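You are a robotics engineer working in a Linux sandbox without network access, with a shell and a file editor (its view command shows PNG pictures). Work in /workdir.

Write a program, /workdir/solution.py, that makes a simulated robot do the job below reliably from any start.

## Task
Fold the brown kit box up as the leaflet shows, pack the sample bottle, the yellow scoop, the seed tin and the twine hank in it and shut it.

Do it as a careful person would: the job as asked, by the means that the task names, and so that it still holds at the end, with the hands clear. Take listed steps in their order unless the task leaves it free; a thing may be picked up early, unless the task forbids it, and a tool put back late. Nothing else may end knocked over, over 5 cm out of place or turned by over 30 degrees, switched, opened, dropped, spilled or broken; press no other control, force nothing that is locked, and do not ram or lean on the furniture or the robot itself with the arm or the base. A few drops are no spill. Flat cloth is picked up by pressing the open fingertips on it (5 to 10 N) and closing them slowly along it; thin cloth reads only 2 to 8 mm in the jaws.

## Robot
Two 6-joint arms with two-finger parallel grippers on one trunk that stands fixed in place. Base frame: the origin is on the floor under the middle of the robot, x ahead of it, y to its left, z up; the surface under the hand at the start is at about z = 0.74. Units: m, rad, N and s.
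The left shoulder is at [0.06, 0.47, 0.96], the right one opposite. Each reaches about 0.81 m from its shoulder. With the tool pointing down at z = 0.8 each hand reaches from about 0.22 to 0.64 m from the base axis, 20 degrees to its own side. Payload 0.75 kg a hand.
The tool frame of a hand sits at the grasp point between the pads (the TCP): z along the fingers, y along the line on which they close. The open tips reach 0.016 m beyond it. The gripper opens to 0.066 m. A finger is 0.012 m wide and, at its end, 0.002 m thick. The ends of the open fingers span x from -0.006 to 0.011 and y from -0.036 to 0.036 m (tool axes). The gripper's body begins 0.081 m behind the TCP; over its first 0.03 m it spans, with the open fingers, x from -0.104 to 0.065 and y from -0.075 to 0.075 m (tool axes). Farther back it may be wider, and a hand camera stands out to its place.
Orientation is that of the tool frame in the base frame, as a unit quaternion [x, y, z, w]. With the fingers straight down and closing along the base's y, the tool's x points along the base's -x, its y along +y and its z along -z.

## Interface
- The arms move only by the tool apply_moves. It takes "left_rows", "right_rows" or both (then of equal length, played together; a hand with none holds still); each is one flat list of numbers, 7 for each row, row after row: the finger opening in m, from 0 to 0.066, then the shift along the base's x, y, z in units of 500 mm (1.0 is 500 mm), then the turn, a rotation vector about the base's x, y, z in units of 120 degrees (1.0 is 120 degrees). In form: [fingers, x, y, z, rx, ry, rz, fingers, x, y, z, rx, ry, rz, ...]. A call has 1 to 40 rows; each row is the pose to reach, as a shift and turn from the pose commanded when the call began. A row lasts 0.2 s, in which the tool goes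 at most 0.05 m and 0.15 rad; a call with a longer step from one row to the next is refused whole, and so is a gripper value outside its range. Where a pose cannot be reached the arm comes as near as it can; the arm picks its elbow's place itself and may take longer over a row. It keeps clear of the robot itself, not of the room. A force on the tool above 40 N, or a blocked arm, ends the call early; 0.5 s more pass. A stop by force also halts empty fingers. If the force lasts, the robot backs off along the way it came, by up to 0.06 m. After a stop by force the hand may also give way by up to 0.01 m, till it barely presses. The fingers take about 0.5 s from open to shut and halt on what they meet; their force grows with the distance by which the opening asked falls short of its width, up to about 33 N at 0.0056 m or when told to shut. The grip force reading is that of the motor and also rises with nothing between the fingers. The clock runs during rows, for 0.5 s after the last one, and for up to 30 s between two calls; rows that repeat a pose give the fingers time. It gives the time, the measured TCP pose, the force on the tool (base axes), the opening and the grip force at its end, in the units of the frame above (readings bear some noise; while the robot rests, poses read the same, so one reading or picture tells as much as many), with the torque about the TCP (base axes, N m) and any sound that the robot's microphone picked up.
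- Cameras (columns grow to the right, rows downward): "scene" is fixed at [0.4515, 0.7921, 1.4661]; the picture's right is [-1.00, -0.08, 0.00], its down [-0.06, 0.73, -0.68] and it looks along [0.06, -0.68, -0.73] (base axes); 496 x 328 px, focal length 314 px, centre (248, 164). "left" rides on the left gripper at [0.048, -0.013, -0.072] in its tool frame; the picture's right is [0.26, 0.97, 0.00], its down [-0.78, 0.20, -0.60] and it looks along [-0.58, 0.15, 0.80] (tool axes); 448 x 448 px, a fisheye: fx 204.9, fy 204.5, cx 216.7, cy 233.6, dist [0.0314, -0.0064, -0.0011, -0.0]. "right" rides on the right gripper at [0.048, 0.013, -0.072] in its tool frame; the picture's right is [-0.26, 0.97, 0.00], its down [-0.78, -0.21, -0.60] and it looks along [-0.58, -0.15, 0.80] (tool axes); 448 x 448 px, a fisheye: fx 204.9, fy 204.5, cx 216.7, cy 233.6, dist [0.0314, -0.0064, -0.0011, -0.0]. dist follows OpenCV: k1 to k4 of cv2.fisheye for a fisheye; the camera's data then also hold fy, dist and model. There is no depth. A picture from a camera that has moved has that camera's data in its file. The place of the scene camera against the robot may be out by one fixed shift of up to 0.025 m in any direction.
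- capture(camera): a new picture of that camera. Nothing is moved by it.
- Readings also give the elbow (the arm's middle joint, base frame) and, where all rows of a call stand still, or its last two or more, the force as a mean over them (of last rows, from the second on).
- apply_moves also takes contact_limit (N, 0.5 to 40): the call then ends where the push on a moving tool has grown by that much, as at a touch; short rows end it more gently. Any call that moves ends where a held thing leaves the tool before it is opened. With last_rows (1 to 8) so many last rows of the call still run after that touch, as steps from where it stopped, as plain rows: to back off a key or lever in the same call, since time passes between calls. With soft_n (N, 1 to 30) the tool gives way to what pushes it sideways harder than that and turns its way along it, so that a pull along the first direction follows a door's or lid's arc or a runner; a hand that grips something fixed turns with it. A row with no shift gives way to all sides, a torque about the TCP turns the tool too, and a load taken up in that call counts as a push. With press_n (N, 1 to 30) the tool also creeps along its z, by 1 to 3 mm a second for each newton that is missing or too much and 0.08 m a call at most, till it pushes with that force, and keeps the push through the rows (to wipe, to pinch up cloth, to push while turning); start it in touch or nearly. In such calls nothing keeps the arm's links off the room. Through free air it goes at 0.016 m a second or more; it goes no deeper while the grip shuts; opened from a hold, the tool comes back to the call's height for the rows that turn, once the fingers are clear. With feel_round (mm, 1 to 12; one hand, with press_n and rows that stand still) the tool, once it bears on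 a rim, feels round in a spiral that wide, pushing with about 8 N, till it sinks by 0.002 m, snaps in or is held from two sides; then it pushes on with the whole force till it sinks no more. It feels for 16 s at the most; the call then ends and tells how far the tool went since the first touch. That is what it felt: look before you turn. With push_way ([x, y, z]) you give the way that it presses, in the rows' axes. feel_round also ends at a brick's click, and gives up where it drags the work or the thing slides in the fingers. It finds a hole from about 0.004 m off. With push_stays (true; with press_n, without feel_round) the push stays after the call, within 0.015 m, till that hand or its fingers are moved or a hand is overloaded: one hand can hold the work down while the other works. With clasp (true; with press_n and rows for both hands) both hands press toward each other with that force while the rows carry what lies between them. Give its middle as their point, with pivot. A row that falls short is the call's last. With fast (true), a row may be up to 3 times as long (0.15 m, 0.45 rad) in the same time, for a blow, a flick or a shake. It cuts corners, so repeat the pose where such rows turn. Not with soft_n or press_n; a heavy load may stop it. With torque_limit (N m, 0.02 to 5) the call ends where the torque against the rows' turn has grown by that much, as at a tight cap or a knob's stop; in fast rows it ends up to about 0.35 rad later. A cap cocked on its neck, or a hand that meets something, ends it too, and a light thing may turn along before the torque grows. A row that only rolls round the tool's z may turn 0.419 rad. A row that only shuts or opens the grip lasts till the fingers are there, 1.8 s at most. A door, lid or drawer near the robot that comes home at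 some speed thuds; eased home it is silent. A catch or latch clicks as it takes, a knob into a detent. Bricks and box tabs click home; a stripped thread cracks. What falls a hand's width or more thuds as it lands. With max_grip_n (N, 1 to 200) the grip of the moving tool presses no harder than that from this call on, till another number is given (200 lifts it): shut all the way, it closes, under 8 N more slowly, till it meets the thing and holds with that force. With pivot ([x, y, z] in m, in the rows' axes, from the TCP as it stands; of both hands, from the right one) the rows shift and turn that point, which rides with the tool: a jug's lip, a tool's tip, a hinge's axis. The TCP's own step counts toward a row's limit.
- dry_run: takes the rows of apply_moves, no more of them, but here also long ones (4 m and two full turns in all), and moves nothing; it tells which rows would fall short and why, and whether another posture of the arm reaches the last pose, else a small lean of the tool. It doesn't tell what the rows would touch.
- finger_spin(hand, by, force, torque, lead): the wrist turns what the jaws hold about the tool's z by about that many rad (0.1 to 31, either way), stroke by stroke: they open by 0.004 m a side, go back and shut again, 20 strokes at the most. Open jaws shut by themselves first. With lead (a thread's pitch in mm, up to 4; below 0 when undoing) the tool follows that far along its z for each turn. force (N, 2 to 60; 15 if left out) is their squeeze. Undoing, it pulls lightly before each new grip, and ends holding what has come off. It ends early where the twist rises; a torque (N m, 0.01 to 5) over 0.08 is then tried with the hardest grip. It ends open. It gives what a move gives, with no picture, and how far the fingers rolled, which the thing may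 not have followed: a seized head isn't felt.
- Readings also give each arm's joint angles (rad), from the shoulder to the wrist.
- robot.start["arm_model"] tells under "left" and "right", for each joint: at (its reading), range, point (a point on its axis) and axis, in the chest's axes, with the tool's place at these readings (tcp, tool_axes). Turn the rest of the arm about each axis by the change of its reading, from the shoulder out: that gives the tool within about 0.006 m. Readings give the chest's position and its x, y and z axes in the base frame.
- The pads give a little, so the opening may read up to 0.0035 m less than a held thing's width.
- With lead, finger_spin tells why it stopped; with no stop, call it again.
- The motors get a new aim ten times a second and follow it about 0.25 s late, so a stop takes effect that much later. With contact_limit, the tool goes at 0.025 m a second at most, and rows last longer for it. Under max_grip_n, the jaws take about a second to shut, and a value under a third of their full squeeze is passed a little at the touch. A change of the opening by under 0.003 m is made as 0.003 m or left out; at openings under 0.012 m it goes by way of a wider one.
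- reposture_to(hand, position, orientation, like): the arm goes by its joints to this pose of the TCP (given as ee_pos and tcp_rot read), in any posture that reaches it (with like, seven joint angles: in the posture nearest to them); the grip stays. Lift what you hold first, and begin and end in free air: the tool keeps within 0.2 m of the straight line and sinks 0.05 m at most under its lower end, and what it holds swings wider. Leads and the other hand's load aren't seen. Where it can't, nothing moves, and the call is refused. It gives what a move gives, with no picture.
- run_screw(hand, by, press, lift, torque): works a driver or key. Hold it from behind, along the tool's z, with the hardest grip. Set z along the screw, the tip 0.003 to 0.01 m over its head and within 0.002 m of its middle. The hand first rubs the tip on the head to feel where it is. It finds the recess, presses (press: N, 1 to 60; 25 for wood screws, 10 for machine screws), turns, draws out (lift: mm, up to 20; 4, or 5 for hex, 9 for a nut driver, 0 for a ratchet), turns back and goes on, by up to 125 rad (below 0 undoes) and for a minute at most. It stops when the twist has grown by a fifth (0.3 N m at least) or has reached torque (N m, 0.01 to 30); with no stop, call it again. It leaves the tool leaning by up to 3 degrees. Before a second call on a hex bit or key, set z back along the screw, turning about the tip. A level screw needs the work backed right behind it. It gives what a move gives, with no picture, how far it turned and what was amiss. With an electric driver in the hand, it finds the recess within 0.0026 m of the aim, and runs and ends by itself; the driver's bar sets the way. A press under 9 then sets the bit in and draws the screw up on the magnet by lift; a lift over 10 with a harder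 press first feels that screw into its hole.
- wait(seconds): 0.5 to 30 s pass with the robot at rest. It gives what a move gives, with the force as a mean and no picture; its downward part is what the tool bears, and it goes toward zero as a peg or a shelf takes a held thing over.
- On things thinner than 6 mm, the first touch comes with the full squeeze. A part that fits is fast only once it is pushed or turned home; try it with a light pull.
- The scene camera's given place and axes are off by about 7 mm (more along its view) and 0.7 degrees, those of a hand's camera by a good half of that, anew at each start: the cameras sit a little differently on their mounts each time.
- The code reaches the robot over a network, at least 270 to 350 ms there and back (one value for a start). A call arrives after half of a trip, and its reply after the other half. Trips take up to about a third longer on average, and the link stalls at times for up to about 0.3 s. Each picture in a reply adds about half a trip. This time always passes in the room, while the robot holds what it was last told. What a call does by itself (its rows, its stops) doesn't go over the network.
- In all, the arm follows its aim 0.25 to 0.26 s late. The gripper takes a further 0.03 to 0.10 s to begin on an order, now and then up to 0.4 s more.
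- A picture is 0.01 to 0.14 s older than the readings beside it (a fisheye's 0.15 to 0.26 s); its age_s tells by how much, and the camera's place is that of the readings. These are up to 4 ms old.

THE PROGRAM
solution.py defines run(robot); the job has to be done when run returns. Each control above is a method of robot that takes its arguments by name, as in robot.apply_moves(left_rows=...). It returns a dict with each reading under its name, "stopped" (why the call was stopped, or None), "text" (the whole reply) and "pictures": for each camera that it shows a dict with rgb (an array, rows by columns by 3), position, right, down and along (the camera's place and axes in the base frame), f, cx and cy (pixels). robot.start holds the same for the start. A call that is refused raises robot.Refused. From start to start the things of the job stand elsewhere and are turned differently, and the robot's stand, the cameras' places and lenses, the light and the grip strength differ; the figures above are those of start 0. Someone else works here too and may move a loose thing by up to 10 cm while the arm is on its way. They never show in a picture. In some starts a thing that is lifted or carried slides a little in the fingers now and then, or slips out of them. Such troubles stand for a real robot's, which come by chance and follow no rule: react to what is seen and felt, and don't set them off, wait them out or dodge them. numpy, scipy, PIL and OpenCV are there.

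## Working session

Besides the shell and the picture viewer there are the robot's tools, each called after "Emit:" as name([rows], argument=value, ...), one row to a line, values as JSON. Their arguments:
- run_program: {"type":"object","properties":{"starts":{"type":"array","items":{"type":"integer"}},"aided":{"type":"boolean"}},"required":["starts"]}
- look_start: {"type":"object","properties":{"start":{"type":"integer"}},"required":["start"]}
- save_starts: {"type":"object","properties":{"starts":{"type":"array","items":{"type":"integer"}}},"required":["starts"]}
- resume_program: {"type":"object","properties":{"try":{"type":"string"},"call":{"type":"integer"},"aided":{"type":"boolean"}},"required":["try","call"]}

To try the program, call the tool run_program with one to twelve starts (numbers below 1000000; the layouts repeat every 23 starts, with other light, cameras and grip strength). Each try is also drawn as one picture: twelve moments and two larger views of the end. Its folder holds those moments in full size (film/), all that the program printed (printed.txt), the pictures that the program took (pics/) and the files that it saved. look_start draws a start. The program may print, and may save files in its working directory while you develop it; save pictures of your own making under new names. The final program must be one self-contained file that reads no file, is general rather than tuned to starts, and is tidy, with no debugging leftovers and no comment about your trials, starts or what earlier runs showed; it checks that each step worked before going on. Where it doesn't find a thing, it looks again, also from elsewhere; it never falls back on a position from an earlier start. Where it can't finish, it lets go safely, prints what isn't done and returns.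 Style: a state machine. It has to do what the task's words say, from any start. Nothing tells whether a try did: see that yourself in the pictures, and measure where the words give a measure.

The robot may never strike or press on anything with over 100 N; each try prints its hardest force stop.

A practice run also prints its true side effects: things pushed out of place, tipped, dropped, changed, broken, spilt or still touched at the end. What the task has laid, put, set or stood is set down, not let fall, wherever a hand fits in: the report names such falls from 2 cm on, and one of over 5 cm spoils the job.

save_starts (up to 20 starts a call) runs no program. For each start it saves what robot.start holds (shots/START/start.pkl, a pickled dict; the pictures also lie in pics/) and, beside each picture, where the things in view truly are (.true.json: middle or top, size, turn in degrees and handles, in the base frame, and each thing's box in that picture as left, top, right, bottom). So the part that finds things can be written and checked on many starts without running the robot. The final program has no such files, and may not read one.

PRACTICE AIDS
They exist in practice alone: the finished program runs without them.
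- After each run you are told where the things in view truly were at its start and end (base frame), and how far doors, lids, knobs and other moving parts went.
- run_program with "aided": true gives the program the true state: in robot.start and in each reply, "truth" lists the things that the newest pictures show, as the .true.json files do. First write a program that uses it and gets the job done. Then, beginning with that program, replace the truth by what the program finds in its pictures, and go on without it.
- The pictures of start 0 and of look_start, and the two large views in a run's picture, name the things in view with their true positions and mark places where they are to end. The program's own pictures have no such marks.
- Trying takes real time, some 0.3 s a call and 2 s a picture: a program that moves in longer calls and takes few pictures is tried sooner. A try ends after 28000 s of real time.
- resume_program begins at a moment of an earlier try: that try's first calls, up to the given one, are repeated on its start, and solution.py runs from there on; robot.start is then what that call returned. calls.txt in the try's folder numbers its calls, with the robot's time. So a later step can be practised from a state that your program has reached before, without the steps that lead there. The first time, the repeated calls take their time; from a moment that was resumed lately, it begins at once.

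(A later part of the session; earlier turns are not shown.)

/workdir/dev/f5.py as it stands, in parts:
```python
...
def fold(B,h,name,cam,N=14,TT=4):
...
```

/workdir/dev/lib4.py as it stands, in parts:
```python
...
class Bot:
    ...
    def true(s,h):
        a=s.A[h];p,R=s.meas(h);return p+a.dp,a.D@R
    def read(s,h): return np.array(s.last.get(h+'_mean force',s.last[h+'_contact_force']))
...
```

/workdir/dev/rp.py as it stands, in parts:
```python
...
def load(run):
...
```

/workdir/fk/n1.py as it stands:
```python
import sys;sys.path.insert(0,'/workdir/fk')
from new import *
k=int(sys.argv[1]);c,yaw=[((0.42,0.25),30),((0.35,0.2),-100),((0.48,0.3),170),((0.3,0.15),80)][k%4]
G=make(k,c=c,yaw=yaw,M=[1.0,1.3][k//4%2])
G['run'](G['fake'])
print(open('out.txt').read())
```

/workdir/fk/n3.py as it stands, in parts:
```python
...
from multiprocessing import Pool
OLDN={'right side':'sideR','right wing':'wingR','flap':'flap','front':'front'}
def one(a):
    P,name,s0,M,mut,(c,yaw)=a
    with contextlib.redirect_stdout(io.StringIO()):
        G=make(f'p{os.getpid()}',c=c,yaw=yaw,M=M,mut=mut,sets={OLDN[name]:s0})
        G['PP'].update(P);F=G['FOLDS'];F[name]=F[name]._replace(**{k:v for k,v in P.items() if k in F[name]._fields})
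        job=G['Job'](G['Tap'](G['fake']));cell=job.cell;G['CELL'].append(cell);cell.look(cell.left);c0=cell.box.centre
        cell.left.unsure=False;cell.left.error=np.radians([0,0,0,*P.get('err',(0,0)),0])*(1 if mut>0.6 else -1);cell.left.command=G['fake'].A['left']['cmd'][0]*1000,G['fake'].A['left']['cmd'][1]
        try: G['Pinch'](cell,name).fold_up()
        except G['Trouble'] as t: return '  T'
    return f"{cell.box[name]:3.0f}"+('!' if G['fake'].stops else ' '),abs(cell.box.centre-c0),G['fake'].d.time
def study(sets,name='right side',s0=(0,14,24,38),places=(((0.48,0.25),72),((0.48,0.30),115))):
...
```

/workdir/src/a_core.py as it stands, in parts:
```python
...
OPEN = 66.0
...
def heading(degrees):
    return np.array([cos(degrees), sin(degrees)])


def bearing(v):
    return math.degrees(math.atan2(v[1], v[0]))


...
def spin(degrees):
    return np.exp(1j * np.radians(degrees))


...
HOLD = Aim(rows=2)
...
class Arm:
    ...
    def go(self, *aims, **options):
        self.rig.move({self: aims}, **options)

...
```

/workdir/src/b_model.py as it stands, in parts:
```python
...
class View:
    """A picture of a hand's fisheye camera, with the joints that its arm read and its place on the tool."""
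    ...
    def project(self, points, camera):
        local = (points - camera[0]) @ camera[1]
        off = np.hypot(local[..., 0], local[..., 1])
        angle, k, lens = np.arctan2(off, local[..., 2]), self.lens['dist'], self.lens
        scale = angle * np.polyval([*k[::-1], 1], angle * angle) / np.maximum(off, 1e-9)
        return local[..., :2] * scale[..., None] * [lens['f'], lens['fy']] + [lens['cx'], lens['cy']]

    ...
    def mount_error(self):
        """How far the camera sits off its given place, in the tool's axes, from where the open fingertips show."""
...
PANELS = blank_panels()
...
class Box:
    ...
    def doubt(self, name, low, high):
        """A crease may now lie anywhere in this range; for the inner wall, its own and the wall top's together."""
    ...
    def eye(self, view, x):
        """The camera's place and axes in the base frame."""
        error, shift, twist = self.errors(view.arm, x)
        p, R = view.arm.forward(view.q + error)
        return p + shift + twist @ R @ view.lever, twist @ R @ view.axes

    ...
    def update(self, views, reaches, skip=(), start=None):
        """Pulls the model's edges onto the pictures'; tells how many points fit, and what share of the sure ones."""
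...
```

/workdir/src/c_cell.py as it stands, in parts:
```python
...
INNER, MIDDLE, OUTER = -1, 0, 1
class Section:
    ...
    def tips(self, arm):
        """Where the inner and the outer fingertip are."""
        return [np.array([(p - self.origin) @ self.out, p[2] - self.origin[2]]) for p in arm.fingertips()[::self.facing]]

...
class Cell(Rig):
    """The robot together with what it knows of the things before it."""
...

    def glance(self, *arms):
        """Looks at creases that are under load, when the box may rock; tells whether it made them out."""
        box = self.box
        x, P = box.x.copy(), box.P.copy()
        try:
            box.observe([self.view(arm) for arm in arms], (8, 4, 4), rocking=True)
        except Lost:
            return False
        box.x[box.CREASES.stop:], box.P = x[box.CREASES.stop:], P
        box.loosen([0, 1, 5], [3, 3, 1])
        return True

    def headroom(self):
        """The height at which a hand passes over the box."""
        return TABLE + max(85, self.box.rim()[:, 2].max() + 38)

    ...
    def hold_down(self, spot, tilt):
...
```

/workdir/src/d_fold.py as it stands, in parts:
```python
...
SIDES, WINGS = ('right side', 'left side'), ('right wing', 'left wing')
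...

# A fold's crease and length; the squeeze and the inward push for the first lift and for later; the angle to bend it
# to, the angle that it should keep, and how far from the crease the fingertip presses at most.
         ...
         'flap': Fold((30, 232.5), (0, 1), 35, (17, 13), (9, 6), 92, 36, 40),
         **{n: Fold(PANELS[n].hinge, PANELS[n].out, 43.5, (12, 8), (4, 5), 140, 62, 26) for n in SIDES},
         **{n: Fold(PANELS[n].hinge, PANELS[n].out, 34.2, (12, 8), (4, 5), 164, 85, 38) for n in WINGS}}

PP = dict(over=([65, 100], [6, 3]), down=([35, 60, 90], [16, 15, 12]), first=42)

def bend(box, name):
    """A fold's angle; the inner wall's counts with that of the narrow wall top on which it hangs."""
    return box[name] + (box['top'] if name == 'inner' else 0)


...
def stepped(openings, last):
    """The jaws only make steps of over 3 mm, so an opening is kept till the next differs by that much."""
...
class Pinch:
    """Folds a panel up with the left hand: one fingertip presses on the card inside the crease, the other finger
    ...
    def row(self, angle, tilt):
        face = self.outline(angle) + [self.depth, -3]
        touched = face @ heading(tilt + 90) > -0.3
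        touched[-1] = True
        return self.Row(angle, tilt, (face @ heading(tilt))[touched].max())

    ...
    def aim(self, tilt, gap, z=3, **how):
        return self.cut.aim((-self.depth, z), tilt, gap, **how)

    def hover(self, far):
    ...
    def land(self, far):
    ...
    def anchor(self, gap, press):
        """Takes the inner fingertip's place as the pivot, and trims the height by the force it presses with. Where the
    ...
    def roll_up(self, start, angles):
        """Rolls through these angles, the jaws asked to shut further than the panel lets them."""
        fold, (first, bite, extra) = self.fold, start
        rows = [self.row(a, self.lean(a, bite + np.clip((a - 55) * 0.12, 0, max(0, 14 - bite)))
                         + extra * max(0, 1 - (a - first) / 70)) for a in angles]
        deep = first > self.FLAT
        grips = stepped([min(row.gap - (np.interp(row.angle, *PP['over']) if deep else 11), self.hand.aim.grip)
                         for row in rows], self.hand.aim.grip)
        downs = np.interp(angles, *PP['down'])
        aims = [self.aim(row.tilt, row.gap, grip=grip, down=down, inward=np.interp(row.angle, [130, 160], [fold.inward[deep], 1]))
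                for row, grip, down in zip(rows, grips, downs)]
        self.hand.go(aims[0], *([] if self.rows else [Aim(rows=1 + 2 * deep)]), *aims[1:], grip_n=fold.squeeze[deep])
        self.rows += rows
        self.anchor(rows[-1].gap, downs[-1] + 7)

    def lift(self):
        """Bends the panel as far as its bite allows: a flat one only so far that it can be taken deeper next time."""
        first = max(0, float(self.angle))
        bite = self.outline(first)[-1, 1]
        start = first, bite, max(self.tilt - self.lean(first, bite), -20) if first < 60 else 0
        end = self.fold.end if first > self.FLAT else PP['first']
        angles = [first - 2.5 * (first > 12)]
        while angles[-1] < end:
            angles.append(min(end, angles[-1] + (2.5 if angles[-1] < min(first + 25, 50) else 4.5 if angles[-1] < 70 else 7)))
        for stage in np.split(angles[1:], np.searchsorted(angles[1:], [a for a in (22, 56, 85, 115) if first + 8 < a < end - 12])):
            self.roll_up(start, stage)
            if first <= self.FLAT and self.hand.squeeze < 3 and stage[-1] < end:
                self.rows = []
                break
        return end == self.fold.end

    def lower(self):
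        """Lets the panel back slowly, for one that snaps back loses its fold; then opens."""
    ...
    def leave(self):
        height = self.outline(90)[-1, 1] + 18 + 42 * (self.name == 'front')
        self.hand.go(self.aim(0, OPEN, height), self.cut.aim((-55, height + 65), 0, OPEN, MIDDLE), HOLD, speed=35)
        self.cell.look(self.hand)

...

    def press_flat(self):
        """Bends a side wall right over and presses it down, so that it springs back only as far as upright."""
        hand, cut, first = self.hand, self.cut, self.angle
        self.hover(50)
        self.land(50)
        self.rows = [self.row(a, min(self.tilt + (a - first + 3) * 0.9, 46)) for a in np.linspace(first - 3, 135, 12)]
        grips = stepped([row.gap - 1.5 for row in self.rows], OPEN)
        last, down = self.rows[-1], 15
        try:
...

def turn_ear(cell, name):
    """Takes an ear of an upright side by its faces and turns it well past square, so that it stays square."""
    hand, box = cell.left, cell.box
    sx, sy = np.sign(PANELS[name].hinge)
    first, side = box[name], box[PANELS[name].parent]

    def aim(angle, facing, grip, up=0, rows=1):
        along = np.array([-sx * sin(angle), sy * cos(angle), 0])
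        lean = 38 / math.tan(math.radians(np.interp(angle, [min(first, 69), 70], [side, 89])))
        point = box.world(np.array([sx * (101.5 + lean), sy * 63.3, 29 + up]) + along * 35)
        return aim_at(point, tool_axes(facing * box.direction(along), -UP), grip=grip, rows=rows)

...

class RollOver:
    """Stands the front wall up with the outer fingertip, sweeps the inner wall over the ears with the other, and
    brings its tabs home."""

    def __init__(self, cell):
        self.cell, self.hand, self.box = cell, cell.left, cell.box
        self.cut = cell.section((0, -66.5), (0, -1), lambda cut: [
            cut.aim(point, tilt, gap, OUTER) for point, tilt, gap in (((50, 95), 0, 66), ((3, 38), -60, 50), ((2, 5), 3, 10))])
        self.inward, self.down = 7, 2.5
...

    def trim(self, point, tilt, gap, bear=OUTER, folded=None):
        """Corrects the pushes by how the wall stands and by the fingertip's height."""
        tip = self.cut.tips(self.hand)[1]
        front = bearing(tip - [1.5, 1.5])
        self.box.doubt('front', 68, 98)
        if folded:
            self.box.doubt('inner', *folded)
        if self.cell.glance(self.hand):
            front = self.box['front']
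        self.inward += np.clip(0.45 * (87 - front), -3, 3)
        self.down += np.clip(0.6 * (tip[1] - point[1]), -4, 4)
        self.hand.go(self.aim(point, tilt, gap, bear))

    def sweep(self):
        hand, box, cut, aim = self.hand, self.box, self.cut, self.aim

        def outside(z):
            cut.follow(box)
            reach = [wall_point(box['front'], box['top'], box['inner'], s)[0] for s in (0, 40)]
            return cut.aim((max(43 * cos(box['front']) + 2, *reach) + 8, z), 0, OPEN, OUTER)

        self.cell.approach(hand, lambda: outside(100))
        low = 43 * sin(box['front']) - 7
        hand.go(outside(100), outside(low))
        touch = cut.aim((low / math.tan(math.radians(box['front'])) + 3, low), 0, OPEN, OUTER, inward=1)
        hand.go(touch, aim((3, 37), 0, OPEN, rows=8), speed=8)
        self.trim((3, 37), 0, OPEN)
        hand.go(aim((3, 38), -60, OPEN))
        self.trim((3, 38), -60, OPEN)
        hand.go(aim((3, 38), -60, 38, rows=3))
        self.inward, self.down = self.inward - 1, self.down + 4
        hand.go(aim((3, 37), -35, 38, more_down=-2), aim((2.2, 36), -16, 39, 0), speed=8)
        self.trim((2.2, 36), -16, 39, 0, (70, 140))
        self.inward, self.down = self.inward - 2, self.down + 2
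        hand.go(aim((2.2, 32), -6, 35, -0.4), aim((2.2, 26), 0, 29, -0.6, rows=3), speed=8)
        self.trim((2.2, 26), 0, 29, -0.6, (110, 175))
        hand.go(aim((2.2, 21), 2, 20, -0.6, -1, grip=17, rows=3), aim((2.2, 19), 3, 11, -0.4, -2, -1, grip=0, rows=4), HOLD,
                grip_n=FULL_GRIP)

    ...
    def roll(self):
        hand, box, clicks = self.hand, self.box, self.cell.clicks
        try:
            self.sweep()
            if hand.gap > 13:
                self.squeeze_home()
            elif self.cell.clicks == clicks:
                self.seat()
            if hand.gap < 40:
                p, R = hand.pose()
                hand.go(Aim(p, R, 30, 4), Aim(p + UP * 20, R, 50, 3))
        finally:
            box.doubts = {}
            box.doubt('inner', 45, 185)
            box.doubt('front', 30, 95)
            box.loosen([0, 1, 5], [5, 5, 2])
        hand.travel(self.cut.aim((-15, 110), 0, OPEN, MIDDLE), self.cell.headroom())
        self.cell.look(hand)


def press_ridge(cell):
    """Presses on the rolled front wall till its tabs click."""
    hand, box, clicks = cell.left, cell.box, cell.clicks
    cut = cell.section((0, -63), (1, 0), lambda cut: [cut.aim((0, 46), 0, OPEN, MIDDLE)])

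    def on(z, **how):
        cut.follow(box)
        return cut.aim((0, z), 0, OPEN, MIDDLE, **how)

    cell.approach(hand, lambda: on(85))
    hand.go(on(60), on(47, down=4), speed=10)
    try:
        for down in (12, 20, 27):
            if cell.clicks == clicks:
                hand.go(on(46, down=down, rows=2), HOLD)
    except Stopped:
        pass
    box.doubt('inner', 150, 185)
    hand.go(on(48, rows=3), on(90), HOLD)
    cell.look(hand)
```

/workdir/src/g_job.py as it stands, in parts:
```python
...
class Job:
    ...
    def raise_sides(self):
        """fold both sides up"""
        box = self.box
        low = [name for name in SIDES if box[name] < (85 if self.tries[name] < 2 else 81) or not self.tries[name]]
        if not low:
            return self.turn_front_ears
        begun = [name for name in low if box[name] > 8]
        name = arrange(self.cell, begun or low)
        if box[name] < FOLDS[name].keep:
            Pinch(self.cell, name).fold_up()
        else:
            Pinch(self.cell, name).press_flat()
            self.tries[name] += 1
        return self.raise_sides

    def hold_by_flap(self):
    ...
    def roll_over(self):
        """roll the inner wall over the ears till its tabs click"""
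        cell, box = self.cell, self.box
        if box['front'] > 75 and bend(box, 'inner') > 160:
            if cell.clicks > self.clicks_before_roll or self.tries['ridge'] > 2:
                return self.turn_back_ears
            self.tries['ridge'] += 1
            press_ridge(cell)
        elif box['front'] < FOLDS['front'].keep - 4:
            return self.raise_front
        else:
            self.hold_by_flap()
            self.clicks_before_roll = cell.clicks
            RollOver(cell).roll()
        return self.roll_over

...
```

```bash
cd /workdir; python - <<'E'
import re
p='src/d_fold.py';s=open(p).read()
def rep(a,b):
    global s
    assert s.count(a)==1,(s.count(a),a);s=s.replace(a,b)
rep("43.5, (12, 8)","43.5, (12, 6)");rep("34.2, (12, 8)","34.2, (12, 6)")
a=s.index("    def press_flat(self):");b=s.index("def turn_ear(")
s=s[:a]+'''    def press_flat(self, hardest):
        """Bends a side wall right over and presses it down, so that it springs back only as far as upright."""
        hand, cut = self.hand, self.cut
        self.hover(54)
        self.land(54)
        first, down = self.angle, 15
        if first < self.fold.keep - 8:
            self.lower()
            self.leave()
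            return False
        rows = [self.row(a, min(self.tilt + (a - first + 3) * 0.9, 46)) for a in np.linspace(first - 3, 135, 12)]
        last = rows[-1]

        def pressing(angle, force, rows):
            point = tip + lever * (heading(angle) - heading(135))
            return cut.aim(point, np.interp(angle, [135, 142], [42, 16]), last.gap, OUTER, down=force,
                           inward=0.3 * force, rows=rows)

        try:
            for part in (rows[:6], rows[6:]):
                grips = stepped([row.gap - 1.5 for row in part], hand.aim.grip)
                hand.go(*(self.aim(row.tilt, row.gap, grip=grip, down=11, inward=2) for row, grip in zip(part, grips)))
                self.rows += part
                self.anchor(part[-1].gap, 17)
            hand.go(HOLD)
        except Stopped:
            self.lower()
            self.leave()
            return False
        tip = cut.tips(hand)[1]
        lever = (tip - [0, 1.5]) @ heading(135)
        try:
            for angle in (143, 148, 151, 153, 154):
                hand.go(pressing(angle, down, 4), HOLD, turn=0.09)
                felt = np.linalg.norm(hand.force)
                if felt > hardest:
                    break
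                down += min(8, (hardest + 3 - felt) * 0.8)
        except Stopped:
            pass
        hand.go(pressing(146, 10, 3), pressing(138, 6, 2), self.aim(last.tilt, last.gap, down=8, inward=2, rows=2), turn=0.09)
        self.rows.append(self.Row(152, 0, 0))
        self.lower()
        for ear in ('front ear', 'back ear'):
            self.box.doubt(self.name.replace('side', ear), -40, 5)
        self.leave()
        return True


'''+s[b:]
a=s.index("    def trim(self, point");b=s.index("    def sweep(self):")
s=s[:a]+'''    def trim(self, point, tilt, gap, bear=OUTER):
        """Corrects the pushes by how the wall stands and by the fingertip's height."""
        tip = self.cut.tips(self.hand)[1]
        self.inward += np.clip(0.45 * (87 - bearing(tip - [1.5, 1.5])), -3, 3)
        self.down += np.clip(0.6 * (tip[1] - point[1]), -4, 4)
        self.hand.go(self.aim(point, tilt, gap, bear))

'''+s[b:]
rep("self.trim((2.2, 36), -16, 39, 0, (70, 140))","self.trim((2.2, 36), -16, 39, 0)")
rep("self.trim((2.2, 26), 0, 29, -0.6, (110, 175))","self.trim((2.2, 26), 0, 29, -0.6)")
rep("hand.go(touch, aim((3, 37), 0, OPEN, rows=8), speed=8)","hand.go(touch, aim((3, 37), 0, OPEN, rows=8), HOLD, speed=8)")
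rep("hand.go(aim((3, 38), -60, OPEN))","hand.go(aim((3, 38), -60, OPEN), HOLD)")
rep("aim((2.2, 36), -16, 39, 0), speed=8)","aim((2.2, 36), -16, 39, 0), HOLD, speed=8)")
rep("-0.6, rows=3), speed=8)","-0.6, rows=3), HOLD, speed=8)")
rep('''            box.doubts = {}
            box.doubt('inner', 45, 185)
            box.doubt('front', 30, 95)
''','''            box.doubt('inner', 45, 130)
            sprung = [dict(choice, front=a) for choice in box.doubts['inner'][::3] for a in (38, 46, 54, 62)]
            box.doubts = {'front': [ROLLED] + sprung * (self.cell.clicks == clicks)}
''')
rep("    box.doubt('inner', 150, 185)\n","")
rep("class RollOver:","ROLLED = {'front': 89, 'top': 80, 'inner': 98}\n\n\nclass RollOver:")
open(p,'w').write(s)
p='src/c_cell.py';s=open(p).read()
a=s.index("    def glance(");b=s.index("    def headroom(")
open('dev/glance.txt','w').write(s[a:b])
p='src/g_job.py';s=open(p).read()
rep('''        else:
            Pinch(self.cell, name).press_flat()
            self.tries[name] += 1
''','''        elif Pinch(self.cell, name).press_flat(33 + 4 * self.tries[name]):
            self.tries[name] += 1
''')
rep("(85 if self.tries[name] < 2 else 81)","(84 if self.tries[name] < 2 else 81)")
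rep("if box['front'] > 75 and bend(box, 'inner') > 160:","if box['front'] > 76:")
open(p,'w').write(s)
E
cd fk; timeout 560 python n3.py "study([dict(squeeze=(16,c)) for c in (15,11,8)],'front',s0=(0,14,24),places=(((0.44,0.345),156),((0.42,0.34),165)));study([dict(squeeze=(17,c)) for c in (13,10,7)],'flap',s0=(0,14,24),places=(((0.39,0.215),-10),((0.40,0.22),-20)))"
```

```text
  0   0   0 |   |    slide36 t85 {'squeeze': (16, 15)}
  0   0   0 |   |    slide36 t85 {'squeeze': (16, 11)}
  0   0   0 |   |    slide36 t85 {'squeeze': (16, 8)}
 27  22  27 | 28  22  28 | 45  35  43  slide10 t27 {'squeeze': (17, 13)}
 29  26  33 | 29  27  33 | 45  44  46  slide7 t27 {'squeeze': (17, 10)}
 43  38  40 | 42  40  40 | 47  46  47  slide7 t27 {'squeeze': (17, 7)}
```

```bash
cd /workdir; cat dev/fake.py; cat fk/base.py; cat fk/t15.py | head -30
```

```text
# local replica of the box and the arms; exec'd after lib4.py and trk.py
import mujoco
from scipy.spatial import ConvexHull
CLEN={'front':205,'top':198,'inner':197,'back':205,'lid':193,'flap':180,'side':126.6,'fear':38.5,'bear':38.5,'wing':113}
def fake_xml(mu,mut):
    f=lambda a:' '.join(f'{x:.6g}' for x in np.ravel(a));mesh=''
    def panel(n):
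        nonlocal mesh
        parent,at,o,pts=PANELS[n];at=np.array(at,float);P=np.array(pts,float)-at;pa=np.array(PANELS[parent][1],float) if parent else at
        if n[:4] in('base','fron','top','back','lid','side'):
            g=f'<geom name="{n}" type="box" size="{f(np.r_[np.ptp(P,axis=0)/2,1.5]/1000)}" pos="{f(np.r_[(P.max(0)+P.min(0))/2,0]/1000)}"/>'
        else:
            mesh+=f'<mesh name="{n}" vertex="{f([np.r_[p,z]/1000 for p in P for z in (-1.5,1.5)])}"/>';g=f'<geom name="{n}" type="mesh" mesh="{n}"/>'
        if n=='base': g+='<geom name="strip" type="box" size=".1 .0285 .0015" pos="0 -.0285 0" contype="0" conaffinity="4" mass="0"/>'
        if n=='inner': g+=''.join(f'<geom name="tab{k}" type="box" size=".017 .003 .0015" pos="{k*.056} -.041 0" contype="4" conaffinity="0" mass="0"/>' for k in (1,-1))
        j=f'<joint name="{n}" axis="{o[1]} {-o[0]} 0" armature="6e-5" damping="0.004" solreffriction="0.004 1" solimpfriction="0.99 0.999 0.001"/>' if parent else '<freejoint name="base"/>'
        return f'<body name="{n}" pos="{f(np.r_[at-pa,0]/1000)}">{j}{g}'+''.join(panel(c) for c in NAMES if PANELS[c][0]==n)+'</body>'
    box=panel('base');arms=act=eq=''
    for k in (1,-1):
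        v=[(x,y*k,16) for x in(-.4,9.8) for y in (0,2)]+[(x,2.9*k,-39) for x in(-20,30)]+[(x,25*k,-44) for x in(-8,17)]+[(x,y*k,-70) for x in(-15,25) for y in (8,30)]
        mesh+=f'<mesh name="fin{k}" vertex="{f(np.array(v)/1000)}"/>'
    for h in SH:
        s=SG[h];ax=[(0,0,s),(0,1,0),(0,1,0),(0,0,s),(0,1,0),(0,0,s)];pos=[SH[h],(0,0,0),(.0596,0,.3),(0,0,.3),(0,0,0),(0,0,0)];a=''
        for i in range(6):
            a+=f'<body pos="{f(pos[i])}" gravcomp="1"><inertial pos="0 0 .05" mass=".3" diaginertia=".001 .001 .001"/><joint name="{h}{i}" axis="{f(ax[i])}" armature="{KJ[i]*0.002}" damping="{KJ[i]*0.1}" frictionloss="{FRIC[i]}" solimpfriction="0.99 0.999 0.001"/>'
            act+=f'<position name="{h}{i}" joint="{h}{i}" kp="{KJ[i]}"/>'
        a+=f'<body name="{h}" pos="0 0 .1997" gravcomp="1"><geom name="{h}body" type="box" size=".03 .076 .02" pos="0 0 -.101" mass=".01" contype="{2+8*(h=='left')}" conaffinity="{1+8*(h!='left')}"/><geom name="{h}cambody" type="box" size=".0845 .028 .022" pos="-.0195 0 -.099" mass=".01" contype="{2+8*(h=='left')}" conaffinity="{1+8*(h!='left')}"/>'
        for k in (1,-1):
            a+=f'<body gravcomp="1"><joint name="{h}f{k}" type="slide" axis="0 {k} 0" armature="1" damping="200" range="0 .033" solreflimit="0.004 1"/><geom name="{h}f{k}" type="mesh" mesh="fin{k}" mass=".05" contype="2" conaffinity="1" priority="1" friction="{mut}"/></body>'
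            act+=f'<position name="{h}f{k}" joint="{h}f{k}" kp="6600" forcerange="-33 33"/>'
        eq+=f'<joint joint1="{h}f1" joint2="{h}f-1" solref="0.004 1" solimp="0.99 0.999 0.001"/>';arms+=a+'</body>'*7
    return f'''<mujoco><compiler angle="radian"/><option timestep="0.002" integrator="implicitfast" cone="elliptic" impratio="10" iterations="30" tolerance="1e-7"/>
<default><geom density="170" friction="{mu}" solref="0.004 1" solimp="0.98 0.995 0.001"/></default><asset>{mesh}</asset>
<worldbody><geom name="table" type="plane" size="2 2 .1" pos="0 0 .74"/>{box}{arms}</worldbody><equality>{eq}</equality><actuator>{act}</actuator></mujoco>'''
class Fake:
    def __init__(s,c=(0.44,0.35),yaw=156,sets={},mu=0.6,mut=0.75,M=1.3,grip=30,hands={},seed=0,film=0,k={},click=False):
        s.m=m=mujoco.MjModel.from_xml_string(fake_xml(mu,mut));s.d=d=mujoco.MjData(m);s.rng=np.random.default_rng(seed);s.gs=grip;s.cap=200;s.film=film;s.frames=[];s.next=0
        s.J=np.array([m.joint(n).id for n in NAMES[1:]]);s.Q=m.jnt_qposadr[s.J];s.V=m.jnt_dofadr[s.J];s.M0=np.array([CLEN[n.rstrip('LR')]*M/1000*k.get(n,1) for n in NAMES[1:]])
        s.rest=np.array([sets.get(n,sets.get(n.rstrip('LR'),0.)) for n in NAMES[1:]],float);d.qpos[s.Q]=np.radians(s.rest+[sets.get(n.rstrip('LR')+'+',0) for n in NAMES[1:]]);m.dof_frictionloss[s.V]=0.07*s.M0
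        d.qpos[:7]=[c[0],c[1],0.7415,math.cos(rad(yaw/2)),0,0,math.sin(rad(yaw/2))];s.A={};s.hard=0;s.stops=0;s.clicked=False;s.peak=s.rest.copy()
        for h in SH:
            p,R=hands.get(h,(np.array([0.38,0.25*-SG[h],0.95]),DOWN));q=ik(h,p,R);i=m.joint(h+'0');a=m.actuator(h+'0').id
            s.A[h]=dict(q=slice(i.qposadr[0],i.qposadr[0]+6),f=i.qposadr[0]+6,a=a,qc=q-sag(h,q),g=0.066);A=s.A[h];A['cmd']=fk(h,A['qc'])
            d.qpos[A['q']]=q;d.qpos[A['f']:A['f']+2]=0.033
        goal=s.rest.copy();k=IDX['front']-1
        if click:
            s.clicked=True
            for n in('front','top','inner'): d.qpos[s.Q[IDX[n]-1]]=math.pi/2
        elif goal[k]:
            d.qpos[s.Q[k]]=0
            for f in np.linspace(0,1,25): s.rest=goal.copy();s.rest[k]*=f;s.run(0.02)
        s.run(0.4);s.start=s.reply()
    def creases(s):
        th=np.degrees(s.d.qpos[s.Q]);s.peak=np.maximum(s.peak,th);s.rest=np.minimum(np.maximum(s.rest,np.minimum(0.58*th-6.5,th-11.2)),np.where(th<0,np.maximum(0.58*th+6.5,th+11.2),th+13))
        span=np.where(th>s.rest,np.maximum((s.rest+6.5)/0.58-s.rest,11.2),np.maximum(((abs(s.rest)+6.5)/0.58-abs(s.rest))*np.where(s.rest<0,1,0.6),13))
        s.m.jnt_stiffness[s.J]=s.M0/np.radians(span);s.m.qpos_spring[s.Q]=np.radians(s.rest)
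        if s.clicked:
            for n in('front','top','inner'): s.m.jnt_stiffness[s.J[IDX[n]-1]]=4;s.m.qpos_spring[s.Q[IDX[n]-1]]=math.pi/2
        else:
            t=s.tab()
            if max(abs(th[IDX[n]-1]-90) for n in('front','top','inner'))<6: s.clicked=True
    def tab(s):
        b,i=s.d.body('base'),s.d.body('inner');return b.xmat.reshape(3,3)[:,1:].T@(i.xpos+i.xmat.reshape(3,3)@[0,-.042,0]-b.xpos)*1000+[0,1.5]
    def wrench(s,h):
        A=s.A[h];q=s.d.qpos[A['q']];return np.linalg.solve(jac(h,q).T,-KJ*(s.d.ctrl[A['a']:A['a']+6]-q-0.1*s.d.qvel[A['q'].start-1:A['q'].stop-1])-bias(q))
    def run(s,T,to={},watch=False):
        n=max(1,round(T/0.02));d=s.d;st={h:s.A[h]['qc']+sag(h,s.A[h]['qc']) for h in SH};en={h:to[h]+sag(h,to[h]) if h in to else st[h] for h in SH}
        for i in range(1,n+1):
            for h,A in s.A.items():
                d.ctrl[A['a']:A['a']+6]=st[h]+(en[h]-st[h])*i/n;d.ctrl[A['a']+6:A['a']+8]=A['g']/2
                F=min(s.gs,A.get('cap',200));s.m.actuator_forcerange[A['a']+6:A['a']+8]=[-F,33]
            for k in (0,1): s.creases();mujoco.mj_step(s.m,d,5)
            if s.film and d.time>=s.next: s.next=d.time+s.film;s.snap()
        for h in to: s.A[h]['qc']=to[h]
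        return watch and max(np.linalg.norm(s.wrench(h)[:3]) for h in to)>40
    def angles(s): return dict(zip(NAMES[1:],np.degrees(s.d.qpos[s.Q])))
    def reply(s,stop=None):
        d=s.d;r=dict(clock=round(d.time,1),stopped=stop,text='stopped '+stop if stop else 'clock')
        for h,A in s.A.items():
            q=d.qpos[A['q']].copy();p,R=fk(h,q);w=s.wrench(h)
            r.update({h+'_ee_pos':p,h+'_joint angles':np.insert(q,2,0),h+'_contact_force':w[:3],h+'_moment':w[3:]+np.cross(0.1997*R[:,2],w[:3]),h+'_gripper_width':round(float(d.qpos[A['f']]*2),4),h+'_grasp_force':round(float(max(0,-d.actuator_force[A['a']+6])),1)})
        R=d.body('base').xmat.reshape(3,3)
        r['truth']=[dict(name='brown kit box',centre=list(d.qpos[:3]),yaw=math.degrees(math.atan2(R[1,0],R[0,0])),tilt=round(math.degrees(math.acos(min(1,R[2,2])))))]+[dict(name=TRUTH[n],now=round(float(a),1)) for n,a in s.angles().items()]
        r['pictures']={c:None for c in('left','right','scene')};return r
    def capture(s,camera): s.run(0.2);return s.reply()
    def wait(s,seconds): s.run(seconds);return s.reply()
    def reposture_to(s,hand,position,orientation,like=None):
        R=Rot.from_quat(orientation).as_matrix();q=ik(hand,position,R);s.run(1.5,{hand:q});s.A[hand]['cmd']=(np.array(position),R);s.run(0.5);return s.reply()
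    def apply_moves(s,left_rows=None,right_rows=None,max_grip_n=None,**k):
        rows={h:np.reshape(x,(-1,7)) for h,x in (('left',left_rows),('right',right_rows)) if x is not None};base={h:s.A[h]['cmd'] for h in rows};stop=None
        for i in range(len(next(iter(rows.values())))):
            to={}
            for h,x in rows.items():
                A=s.A[h];A['cmd']=(base[h][0]+x[i,1:4]*0.5,mat(x[i,4:]*rad(120))@base[h][1]);q=ik(h,*A['cmd'],A['qc']);to[h]=A['qc'] if q is None else q
                if max_grip_n: A['cap']=max_grip_n
                dg=x[i,0]-A['g']
                if abs(dg)>=0.0015: A['g']+=np.sign(dg)*max(abs(dg),0.003)
            if s.run(0.2,to,True):
                stop=f'in row {i+1}: the force on the tool passed its limit';s.stops+=1;print('   STOP',s.contacts(),[s.wrench(h)[:3].round() for h in rows],s.d.qpos[s.A['left']['q']].round(2))
                for h in rows: A=s.A[h];q=s.d.qpos[A['q']].copy();A['qc']=q-sag(h,q);A['cmd']=fk(h,A['qc'])
                break
        s.run(0.5);return s.reply(stop)
    def contacts(s,least=0.8):
        out={};f=np.zeros(6)
        for i,c in enumerate(s.d.contact):
            mujoco.mj_contactForce(s.m,s.d,i,f);k='-'.join(s.m.geom(g).name.replace('left','L').replace('right','R') for g in c.geom);out[k]=out.get(k,0)+f[0]
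        return ' '.join(f'{k}:{v:.0f}' for k,v in out.items() if v>least and 'table' not in k)
    def snap(s,tag=''):
        b=s.d.body('base');s.frames.append((tag or f'{s.d.time:.1f}',s.d.geom_xpos.copy(),s.d.geom_xmat.copy(),b.xpos.copy(),b.xmat.copy()))
    def sheet(s,views,W=6,S=260,frames=None,name='v/f.png'):
        m=s.m;shapes={}
        for g in range(1,m.ngeom):
            if m.geom(g).name.endswith('body'): continue
            if m.geom_type[g]==6: V=np.array([(x,y,z) for x in(-1,1) for y in(-1,1) for z in(-1,1)])*m.geom_size[g]
            else: k=m.geom_dataid[g];V=m.mesh_vert[m.mesh_vertadr[k]:m.mesh_vertadr[k]+m.mesh_vertnum[k]].astype(float)
            shapes[g]=(V,ConvexHull(V))
        ims=[];yy,xx=np.mgrid[:S,:S]
        for tag,P,Rm,c,Rb in (frames or s.frames):
            for at,az,el,span in views:
                Rb=Rb.reshape(3,3);y=math.atan2(Rb[1,0],Rb[0,0]);o=np.r_[c[:2],.74]+Rz(y)@np.array(at)/1000;e=Rz(y+rad(az))@[math.cos(rad(el)),0,math.sin(rad(el))];r=unit(np.cross(UP,e));C=np.array([r,-np.cross(e,r),e])
                im=np.full((S,S,3),235,np.uint8);Z=np.full((S,S),-1e9);ID=np.zeros((S,S),np.int32)
                for g,(V,H) in shapes.items():
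                    R=C@Rm[g].reshape(3,3);X=(V@R.T+C@(P[g]-o))*1000*S/span+[S/2,S/2,0];n=m.geom(g).name
                    col=np.array((90,90,90) if n[:4] in('left','righ') else {'fear':(60,190,60),'bear':(60,190,60),'top':(40,40,230),'inne':(230,140,60),'wing':(200,60,200),'flap':(40,200,220)}.get(n[:4],(90,140,190)))
                    for t,eqn in zip(H.simplices,H.equations):
                        N=R@eqn[:3]
                        if N[2]<0.004: continue
                        mk=np.zeros((S,S),np.uint8);cv2.fillConvexPoly(mk,np.round(X[t,:2]*16).astype(np.int32),1,8,4);z=np.clip(X[t[0],2]-(N[0]*(xx-X[t[0],0])+N[1]*(yy-X[t[0],1]))/N[2],X[t,2].min(),X[t,2].max());ok=(mk>0)&(z>Z)
                        if el==0 and n[:4] in('side',) and az in(0,180): continue
                        Z[ok]=z[ok];im[ok]=col*(0.62+0.38*abs(N@[0.35,-0.6,0.72]));ID[ok]=g
                im[(ID!=np.roll(ID,1,0))|(ID!=np.roll(ID,1,1))]//=2;cv2.putText(im,str(tag),(2,12),0,0.45,(0,0,0),1);im[-1]=0;im[:,-1]=0;ims.append(im)
        while len(ims)%W: ims.append(ims[0]*0)
        cv2.imwrite('/workdir/'+name,np.vstack([np.hstack(ims[i:i+W]) for i in range(0,len(ims),W)]))
def fake_look(B,h,tag='',aid=True):
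    B.cap(h,str(tag));T=B.trk;b=B.T['brown kit box'];T.x[:3]=b['centre'][0]*1000,b['centre'][1]*1000,740;T.x[5]=b['yaw']
    for n,w in TRUTH.items(): T.x[6+IDX[n]]=B.T[w]['now']
    return 200,0.9
import os,sys,time
os.chdir('/workdir/fk')
def load(*files):
    G={'__name__':'x'}
    for f in ('lib4','trk')+files+('fake',): exec(compile(open(f'/workdir/dev/{f}.py').read(),f,'exec'),G)
    G['look']=G['fake_look'];G['LOGF']=sys.stdout;return {k:v for k,v in G.items() if not k.startswith('__')}
from base import *
globals().update(load('exp','f5','g1','g3','g4','g5','g6','g7','h4','h5'));G=do_fold.__globals__;G['DETF']=open('det.txt','w')
A=eval('dict('+(sys.argv[1] if len(sys.argv)>1 else '')+')');k=A.pop('k',1);what=A.pop('what')
if what=='flat':
    R=Fake(sets={'sideR':75},c=(0.45,0.3),yaw=54,**A);B=Bot(R);B.said={};wake(B);flatten(B,'sideR');print(R.d.qpos[:2])
else:
    R=Fake(sets={'side':87,'fear':87,'bear':-15},k={'top':k**-.5,'inner':k**.5},**A);B=Bot(R);B.said={};wake(B);pin(B,(0,250,3),N=13)
    do_fold(B,'inner',TT=9,N=13);print(state(B));do_fold(B,'front',N=13,TT=9);print(state(B))
```

```bash
cd /workdir/fk; python - <<'E'
s=open('n3.py').read()
s=s.replace("'front':'front'}","'front':'front','inner':'top'}\nBEFORE={'inner':dict(side=87,fear=87),'front':dict(side=87,fear=87,top=42),'flap':dict(side=88,fear=88,bear=85,wing=88,front=90,top=90,inner=90)}")
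s=s.replace("sets={OLDN[name]:s0})","sets={**BEFORE.get(name,{}),OLDN[name]:s0},click=name=='flap')")
s=s.replace("        try: G['Pinch']","        if name in BEFORE: cell.hold_down(*((G['RIDGE_SPOT'],44) if name=='flap' else (G['FLAP_SPOT'],38)))\n        try: G['Pinch']")
s=s.replace("return '  T'","return '  T ',0,0").replace("cell.box[name]:3.0f","G['bend'](cell.box,name):3.0f")
open('n3.py','w').write(s)
E
timeout 570 python n3.py "study([dict(squeeze=(16,c)) for c in (15,11,8)],'front',s0=(0,14,24),places=(((0.44,0.345),156),((0.42,0.34),165)));study([dict(squeeze=(17,c)) for c in (13,10,7)],'flap',s0=(0,14,24),places=(((0.39,0.215),-10),((0.40,0.22),-20)));study([dict(squeeze=(12,c)) for c in (7,5)],'inner',s0=(0,24),places=(((0.44,0.345),156),((0.42,0.34),165)))"
```

```text
 45  43  44 | 44  43  44 | 44  41  43  slide1 t32 {'squeeze': (16, 15)}
 46  44  45 | 45  44  46 | 45  42  44  slide1 t32 {'squeeze': (16, 11)}
 46  46  47 | 46  45  47 | 46  44  46  slide1 t32 {'squeeze': (16, 8)}
 35  27  35 | 36  31  35 | 45  42  44  slide1 t33 {'squeeze': (17, 13)}
 35  30  36 | 35  32  36 | 46  44  46  slide1 t33 {'squeeze': (17, 10)}
 46  38  40 | 43  38  39 | 47  46  46  slide1 t33 {'squeeze': (17, 7)}
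 26   0  28 | 44  40  45  slide1 t46 {'squeeze': (12, 7)}
 28   0  32 | 47  45  46  slide1 t46 {'squeeze': (12, 5)}
```

```bash
cd /workdir/fk; timeout 570 python n3.py "study([dict(squeeze=(q,6),first=f,inward=(w,3)) for q,f,w in ((15,42,7),(15,55,7),(15,55,9),(13,55,9))],'inner',s0=(0,12),places=(((0.44,0.345),156),((0.42,0.34),165)));study([dict(squeeze=(17,c),first=f) for c,f in ((6,42),(7,50))],'flap',s0=(0,14),places=(((0.39,0.215),-10),((0.40,0.22),-20)))"
```

```text
 26   0  28 | 28  28  29  slide1 t47 {'squeeze': (15, 6), 'first': 42, 'inward': (7, 3)}
 34   0  37 | 28  28  29  slide1 t48 {'squeeze': (15, 6), 'first': 55, 'inward': (7, 3)}
 28  28  39 | 28  28  29  slide1 t39 {'squeeze': (15, 6), 'first': 55, 'inward': (9, 3)}
 28  29  39 | 28  28  29  slide1 t39 {'squeeze': (13, 6), 'first': 55, 'inward': (9, 3)}
 45  39  40 | 42  38  38  slide1 t37 {'squeeze': (17, 6), 'first': 42}
 47  37  44 | 43  38  39  slide1 t37 {'squeeze': (17, 7), 'first': 50}
```

```bash
cd /workdir; python - <<'E'
p='src/d_fold.py';s=open(p).read()
def rep(a,b):
    global s
    assert s.count(a)==1,(s.count(a),a);s=s.replace(a,b)
a=s.index("# A fold's crease and length");b=s.index("def bend(box")
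s=s[:a]+'''# A fold's crease and length; the squeeze, the inward push and the angle to bend it to, each for the first lift and
# for later ones; the angle that it should keep, and how far from the crease the fingertip presses at most.
Fold = namedtuple('Fold', 'hinge out length squeeze inward end keep far')
FOLDS = {'inner': Fold((0, -109.5), (0, -1), 46.5, (14, 6), (9, 3), (55, 102), 38, 20),
         'front': Fold((0, -66.5), (0, -1), 46, (16, 10), (9, 6), (42, 88), 35, 26),
         'flap': Fold((30, 232.5), (0, 1), 35, (17, 7), (9, 6), (46, 92), 36, 40),
         **{n: Fold(PANELS[n].hinge, PANELS[n].out, 43.5, (12, 6), (4, 5), (42, 140), 62, 26) for n in SIDES},
         **{n: Fold(PANELS[n].hinge, PANELS[n].out, 34.2, (12, 6), (4, 5), (42, 164), 85, 38) for n in WINGS}}


'''+s[b:]
rep("np.interp(row.angle, *PP['over'])","np.interp(row.angle, [65, 100], [6, 3])")
rep("np.interp(angles, *PP['down'])","np.interp(angles, [35, 60, 90], [16, 15, 12])")
rep("        end = self.fold.end if first > self.FLAT else PP['first']\n","        end = self.fold.end[first > self.FLAT]\n")
rep("        return end == self.fold.end\n","        return first > self.FLAT\n")
open(p,'w').write(s)
p='fk/n3.py';s=open(p).read()
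rep("G['PP'].update(P);","")
open(p,'w').write(s)
p='src/c_cell.py';s=open(p).read()
a=s.index("    def glance(");b=s.index("    def headroom(")
s=s[:a]+s[b:]
open(p,'w').write(s)
E
cd fk; (timeout 500 python n1.py 0 | cut -c1-110 > a.txt &  timeout 500 python n1.py 6 | cut -c1-110 > b.txt; wait); cat a.txt b.txt
```

```text
drag  c3 t4+8 
fold_up left side psi107 r409 c8 t12+33 ls=77 
press_flat left side psi107 r407 c29 t45+25 ls=92 lfe=-48 lbe=-48 
carry  c45 t71+9 
fold_up right side psi86 r478 c50 t79+42 rs=38 
fold_up right side psi86 r477 c78 t121+18 rs=74 
press_flat right side psi87 r477 c90 t140+27 rs=91 rfe=-48 rbe=-48 
carry  c107 t167+10 
hold_down  c112 t177+7 
turn_ear right front ear c117 t184+16 rfe=92 
turn_ear left front ear c124 t200+19 lfe=92 
fold_up inner psi68 r432 c131 t220+32 T=37 
fold_up inner psi69 r430 c151 t252+16 T=48 
fold_up front psi74 r418 c162 t268+32 F=47 
roll  c181 t300+29 F=89 T=79 I=99 rs=90 
  ! heard: click, click
press_ridge  c199 t329+9 T=90 I=90 
end t347 F=90 T=90 I=90 rs=90 rfe=90 rbe=-46 ls=90 lfe=90 lbe=-46

   STOP base-fearR:122 base-bearR:130 front-fearR:8 back-bearR:6 sideR-Lf-1:34 [array([-17.,  16.,  35.])] [ 0
   STOP base-fearR:118 base-bearR:124 front-fearR:6 back-bearR:3 sideR-Lf-1:31 [array([-15.,  15.,  35.])] [ 0
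   STOP base-fearR:120 base-bearR:125 front-fearR:5 back-bearR:1 sideR-Lf-1:31 [array([-15.,  15.,  35.])] [ 0
   STOP base-fearR:120 base-bearR:125 front-fearR:4 sideR-Lf-1:31 [array([-15.,  15.,  34.])] [ 0.4  0.7  1.6 
   STOP base-fearR:77 base-bearR:42 base-Lf1:22 sideR-Lf-1:14 [array([-14.,  16.,  34.])] [ 0.5  0.7  1.5 -0.2
   STOP base-fearL:85 base-bearL:92 front-fearL:10 back-bearL:9 sideL-Lf-1:33 [array([-16.,  -6.,  36.])] [ 0.
   STOP base-fearL:104 base-bearL:111 front-fearL:8 back-bearL:7 sideL-Lf-1:33 [array([-16.,  -6.,  36.])] [ 0
   STOP base-fearL:116 base-bearL:121 front-fearL:7 back-bearL:3 sideL-Lf-1:34 [array([-17.,  -6.,  37.])] [ 0
   STOP base-fearL:114 base-bearL:121 front-fearL:7 back-bearL:4 sideL-Lf-1:32 [array([-21.,  -5.,  34.])] [ 0
   STOP base-fearL:40 base-bearL:40 base-Lf1:29 sideL-Lf-1:13 [array([-14.,  -9.,  38.])] [ 0.3  0.8  1.4  0.3
fold_up right side psi165 r364 c3 t4+37 rs=76 
carry  c25 t41+10 
  ! stopped in row 4: the force on the tool passed its limit
press_flat right side psi121 r392 c30 t51+23 rs=81 rfe=-3 rbe=-5 
  ! stopped in row 4: the force on the tool passed its limit
press_flat right side psi122 r395 c45 t73+26 
  ! stopped in row 4: the force on the tool passed its limit
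press_flat right side psi122 r399 c62 t99+26 
  ! stopped in row 4: the force on the tool passed its limit
press_flat right side psi122 r404 c79 t124+25 
  ! stopped in row 3: the force on the tool passed its limit
press_flat right side psi123 r409 c96 t150+27 rs=92 rfe=-48 rbe=-48 
carry  c114 t177+12 rs=89 
fold_up left side psi93 r460 c121 t188+55 ls=46 
fold_up left side psi93 r461 c158 t243+18 ls=72 
  ! stopped in row 4: the force on the tool passed its limit
press_flat left side psi94 r461 c170 t261+24 ls=79 
  ! stopped in row 2: the force on the tool passed its limit
press_flat left side psi95 r462 c186 t286+27 
  ! stopped in row 2: the force on the tool passed its limit
press_flat left side psi95 r463 c204 t313+27 
  ! stopped in row 4: the force on the tool passed its limit
press_flat left side psi96 r464 c222 t340+26 
  ! stopped in row 4: the force on the tool passed its limit
press_flat left side psi97 r465 c239 t365+27 ls=88 lfe=-41 lbe=-42 
carry  c257 t393+13 
hold_down  c264 t406+7 
turn_ear right front ear c269 t413+16 rs=90 rfe=92 
turn_ear left front ear c276 t430+19 ls=87 lfe=92 
fold_up inner psi68 r432 c283 t449+44 T=37 ls=85 
fold_up inner psi68 r430 c311 t493+16 T=48 
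fold_up front psi74 r417 c322 t510+32 F=45 
roll  c341 t542+29 F=89 T=80 I=98 ls=89 
  ! heard: click, click
press_ridge  c359 t571+9 T=90 I=90 
end t589 F=90 T=90 I=90 rs=90 rfe=90 rbe=-46 ls=90 lfe=90 lbe=-40
```

```bash
cd /workdir; cat tl.py; ls shots/0 shots/0/pics; python - <<'E'
import json,glob
for k in range(23):
    T={}
    for f in glob.glob(f'shots/{k}/pics/*.true.json'):
        d=json.load(open(f));d=d if isinstance(d,list) else d.get('things',d)
        for t in d: T[t['name']]=t
    if k==0:
        for n in ('goods board','sample bottle','yellow scoop','seed tin','twine hank'): print(T.get(n))
        print(list(T))
    print(k,*[f"{n.split()[-1][:3]} {T[n]['centre'][0]*1000:.0f},{T[n]['centre'][1]*1000:.0f},{T[n]['yaw']:.0f}" if n in T else '-' for n in ('goods board','sample bottle','yellow scoop','seed tin','twine hank')],sep=' | ')
E
```

```text
import json,glob,pickle
for i in range(23):
    T={}
    for f in glob.glob(f'shots/{i}/pics/*.true.json'):
        for t in json.load(open(f))['things']: T[t['name']]=t
    d=pickle.load(open(f'shots/{i}/start.pkl','rb'))
    b=T['brown kit box']; g=T.get('goods board',{'centre':[0,0],'yaw':None})
    fw=T.get('brown kit box front wall',{'centre':[0,0]})
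    print(i,'box',b['centre'],b['size'],b['yaw'],'fw',fw['centre'][:2],'board',g['centre'][:2],g['yaw'],'cam',d['pictures']['scene']['position'],d['pictures']['scene']['f'])
    if i==0 or 1: print('     ',[(n[:6],T[n]['centre'][:2],T[n]['yaw']) for n in ['sample bottle','yellow scoop','seed tin','twine hank'] if n in T], len(T))
al=set()
for f in glob.glob('shots/*/pics/*.true.json'):
    for t in json.load(open(f))['things']: al.add(t['name'])
print(al)
shots/0:
pics
start.pkl

shots/0/pics:
000_left.json
000_left.png
000_left.true.json
000_right.json
000_right.png
000_right.true.json
000_scene.json
000_scene.png
000_scene.true.json
{'name': 'goods board', 'centre': [0.528, -0.068, 0.748], 'size': [0.25, 0.19, 0.016], 'yaw': -90.0, 'tilt': 0, 'foot_top_z': [0.74, 0.756], 'box': [41, 145, 149, 255]}
{'name': 'sample bottle', 'centre': [0.573, -0.021, 0.759], 'size': [0.079, 0.036, 0.019], 'yaw': -90.0, 'tilt': 0, 'foot_top_z': [0.75, 0.769]}
{'name': 'yellow scoop', 'centre': [0.574, -0.127, 0.759], 'size': [0.088, 0.04, 0.019], 'yaw': -90.0, 'tilt': 0, 'foot_top_z': [0.75, 0.769]}
{'name': 'seed tin', 'centre': [0.488, -0.013, 0.759], 'size': [0.06, 0.044, 0.018], 'yaw': -90.0, 'tilt': 0, 'foot_top_z': [0.75, 0.768]}
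{'name': 'twine hank', 'centre': [0.489, -0.123, 0.759], 'size': [0.062, 0.035, 0.018], 'yaw': -90.0, 'tilt': 0, 'foot_top_z': [0.75, 0.768]}
['brown kit box', 'sample bottle', 'brown kit box inside', 'yellow scoop', 'seed tin', 'twine hank', 'brown kit box left front ear', 'brown kit box left side', 'brown kit box wall top', 'brown kit box inner wall', 'brown kit box front wall', 'goods board', 'brown kit box left back ear', 'brown kit box back wall', 'brown kit box right front ear', 'brown kit box right side']
0 | boa 528,-68,-90 | bot 573,-21,-90 | sco 574,-127,-90 | tin 488,-13,-90 | han 489,-123,-90
1 | boa 442,-103,-125 | bot 506,-90,-125 | sco 445,-178,-125 | tin 441,-35,-125 | han 378,-125,-125
2 | boa 482,-242,-177 | bot 531,-285,-177 | sco 424,-291,-177 | tin 534,-199,-177 | han 425,-206,-177
3 | - | bot 431,-17,16 | sco 534,12,16 | tin 446,-101,16 | han 552,-71,16
4 | boa 424,-48,13 | bot 368,-15,13 | sco 472,9,13 | tin 379,-100,13 | han 486,-75,13
5 | boa 480,-152,-7 | bot 439,-102,-7 | sco 545,-114,-7 | tin 421,-185,-7 | han 530,-198,-7
6 | boa 473,-235,86 | bot 425,-279,86 | sco 432,-173,86 | tin 510,-293,86 | han 517,-183,86
7 | boa 429,-209,-177 | bot 478,-252,-177 | sco 371,-257,-177 | tin 482,-166,-177 | han 372,-172,-177
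8 | boa 498,-241,-115 | bot 558,-217,-115 | sco 514,-314,-115 | tin 484,-174,-115 | han 438,-274,-115
9 | boa 342,-134,-109 | bot 399,-105,-109 | sco 364,-206,-109 | tin 322,-69,-109 | han 286,-173,-109
10 | boa 403,33,-1 | bot 358,79,-1 | sco 464,76,-1 | tin 347,-6,-1 | han 457,-8,-1
11 | - | bot 522,-63,-167 | sco 418,-87,-167 | tin 511,21,-167 | han 404,-3,-167
12 | boa 385,-218,111 | bot 359,-277,111 | sco 321,-177,111 | tin 442,-255,111 | han 403,-152,111
13 | boa 527,-23,-5 | bot 485,26,-5 | sco 591,17,-5 | tin 469,-58,-5 | han 578,-67,-5
14 | boa 399,-64,-4 | bot 356,-16,-4 | sco 463,-23,-4 | tin 342,-100,-4 | han 451,-108,-4
15 | boa 384,-355,176 | bot 427,-404,176 | sco 321,-396,176 | tin 442,-320,176 | han 333,-311,176
16 | boa 389,-201,-8 | bot 349,-150,-8 | sco 454,-164,-8 | tin 329,-233,-8 | han 437,-248,-8
17 | - | bot 611,-46,-109 | sco 576,-147,-109 | tin 534,-11,-109 | han 498,-115,-109
18 | boa 553,-272,114 | bot 531,-333,114 | sco 488,-236,114 | tin 612,-306,114 | han 567,-205,114
19 | boa 552,-226,27 | bot 491,-206,27 | sco 586,-159,27 | tin 521,-286,27 | han 620,-237,27
20 | - | bot 447,-121,-54 | sco 510,-207,-54 | tin 373,-164,-54 | han 438,-253,-54
21 | - | bot 475,-239,162 | sco 373,-207,162 | tin 508,-161,162 | han 404,-128,162
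22 | boa 424,-176,-62 | bot 441,-113,-62 | sco 492,-207,-62 | tin 362,-146,-62 | han 415,-243,-62
```

```bash
cd /workdir; cat > dev/gd0.py <<'E'
import sys,json,glob,pickle;sys.path.insert(0,'/workdir/dev')
import numpy as np,cv2
G={}
for f in sorted(glob.glob('/workdir/src/[a-f]_*.py')): exec(compile(open(f).read(),f,'exec'),G)
globals().update({k:v for k,v in G.items() if not k.startswith('__')})
class R0:
    def __init__(s,st): s.start=st
def shot(k,cam='right'):
    st=pickle.load(open(f'/workdir/shots/{k}/start.pkl','rb'));c=Cell(R0(st));v=View(getattr(c,cam),st['pictures'][cam]);T={}
    for f in glob.glob(f'/workdir/shots/{k}/pics/*.true.json'):
        for t in json.load(open(f))['things']: T[t['name']]=t
    v.lever=v.lever+v.mount_error()
    return c,v,T
def rect(c,v,centre,yaw,z,w,h,s=1,im=None):
    x,y=np.meshgrid(np.arange(-w,w,1/s),np.arange(h,-h,-1/s));q=centre+spin(yaw)*(x+1j*y)
    px=v.project(np.stack([q.real,q.imag,q.real*0+z],-1),c.box.eye(v,c.box.x)).astype(np.float32)
    return cv2.remap(v.rgb if im is None else im,px[...,0],px[...,1],cv2.INTER_CUBIC)
if __name__=='__main__':
    ims=[]
    for k in (0,2,4,5,6,9,12,14,16,19,21,22):
        c,v,T=shot(k);g=[T[n] for n in ('sample bottle','yellow scoop','seed tin','twine hank')]
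        ims.append(rect(c,v,np.mean([complex(*t['centre'][:2]) for t in g])*1000,g[0]['yaw'],762,150,115,1.2))
    cv2.imwrite('/workdir/v/a.png',np.vstack([np.hstack(ims[i:i+4]) for i in (0,4,8)])[...,::-1])
E
python dev/gd0.py
```

```text
(no output)
```

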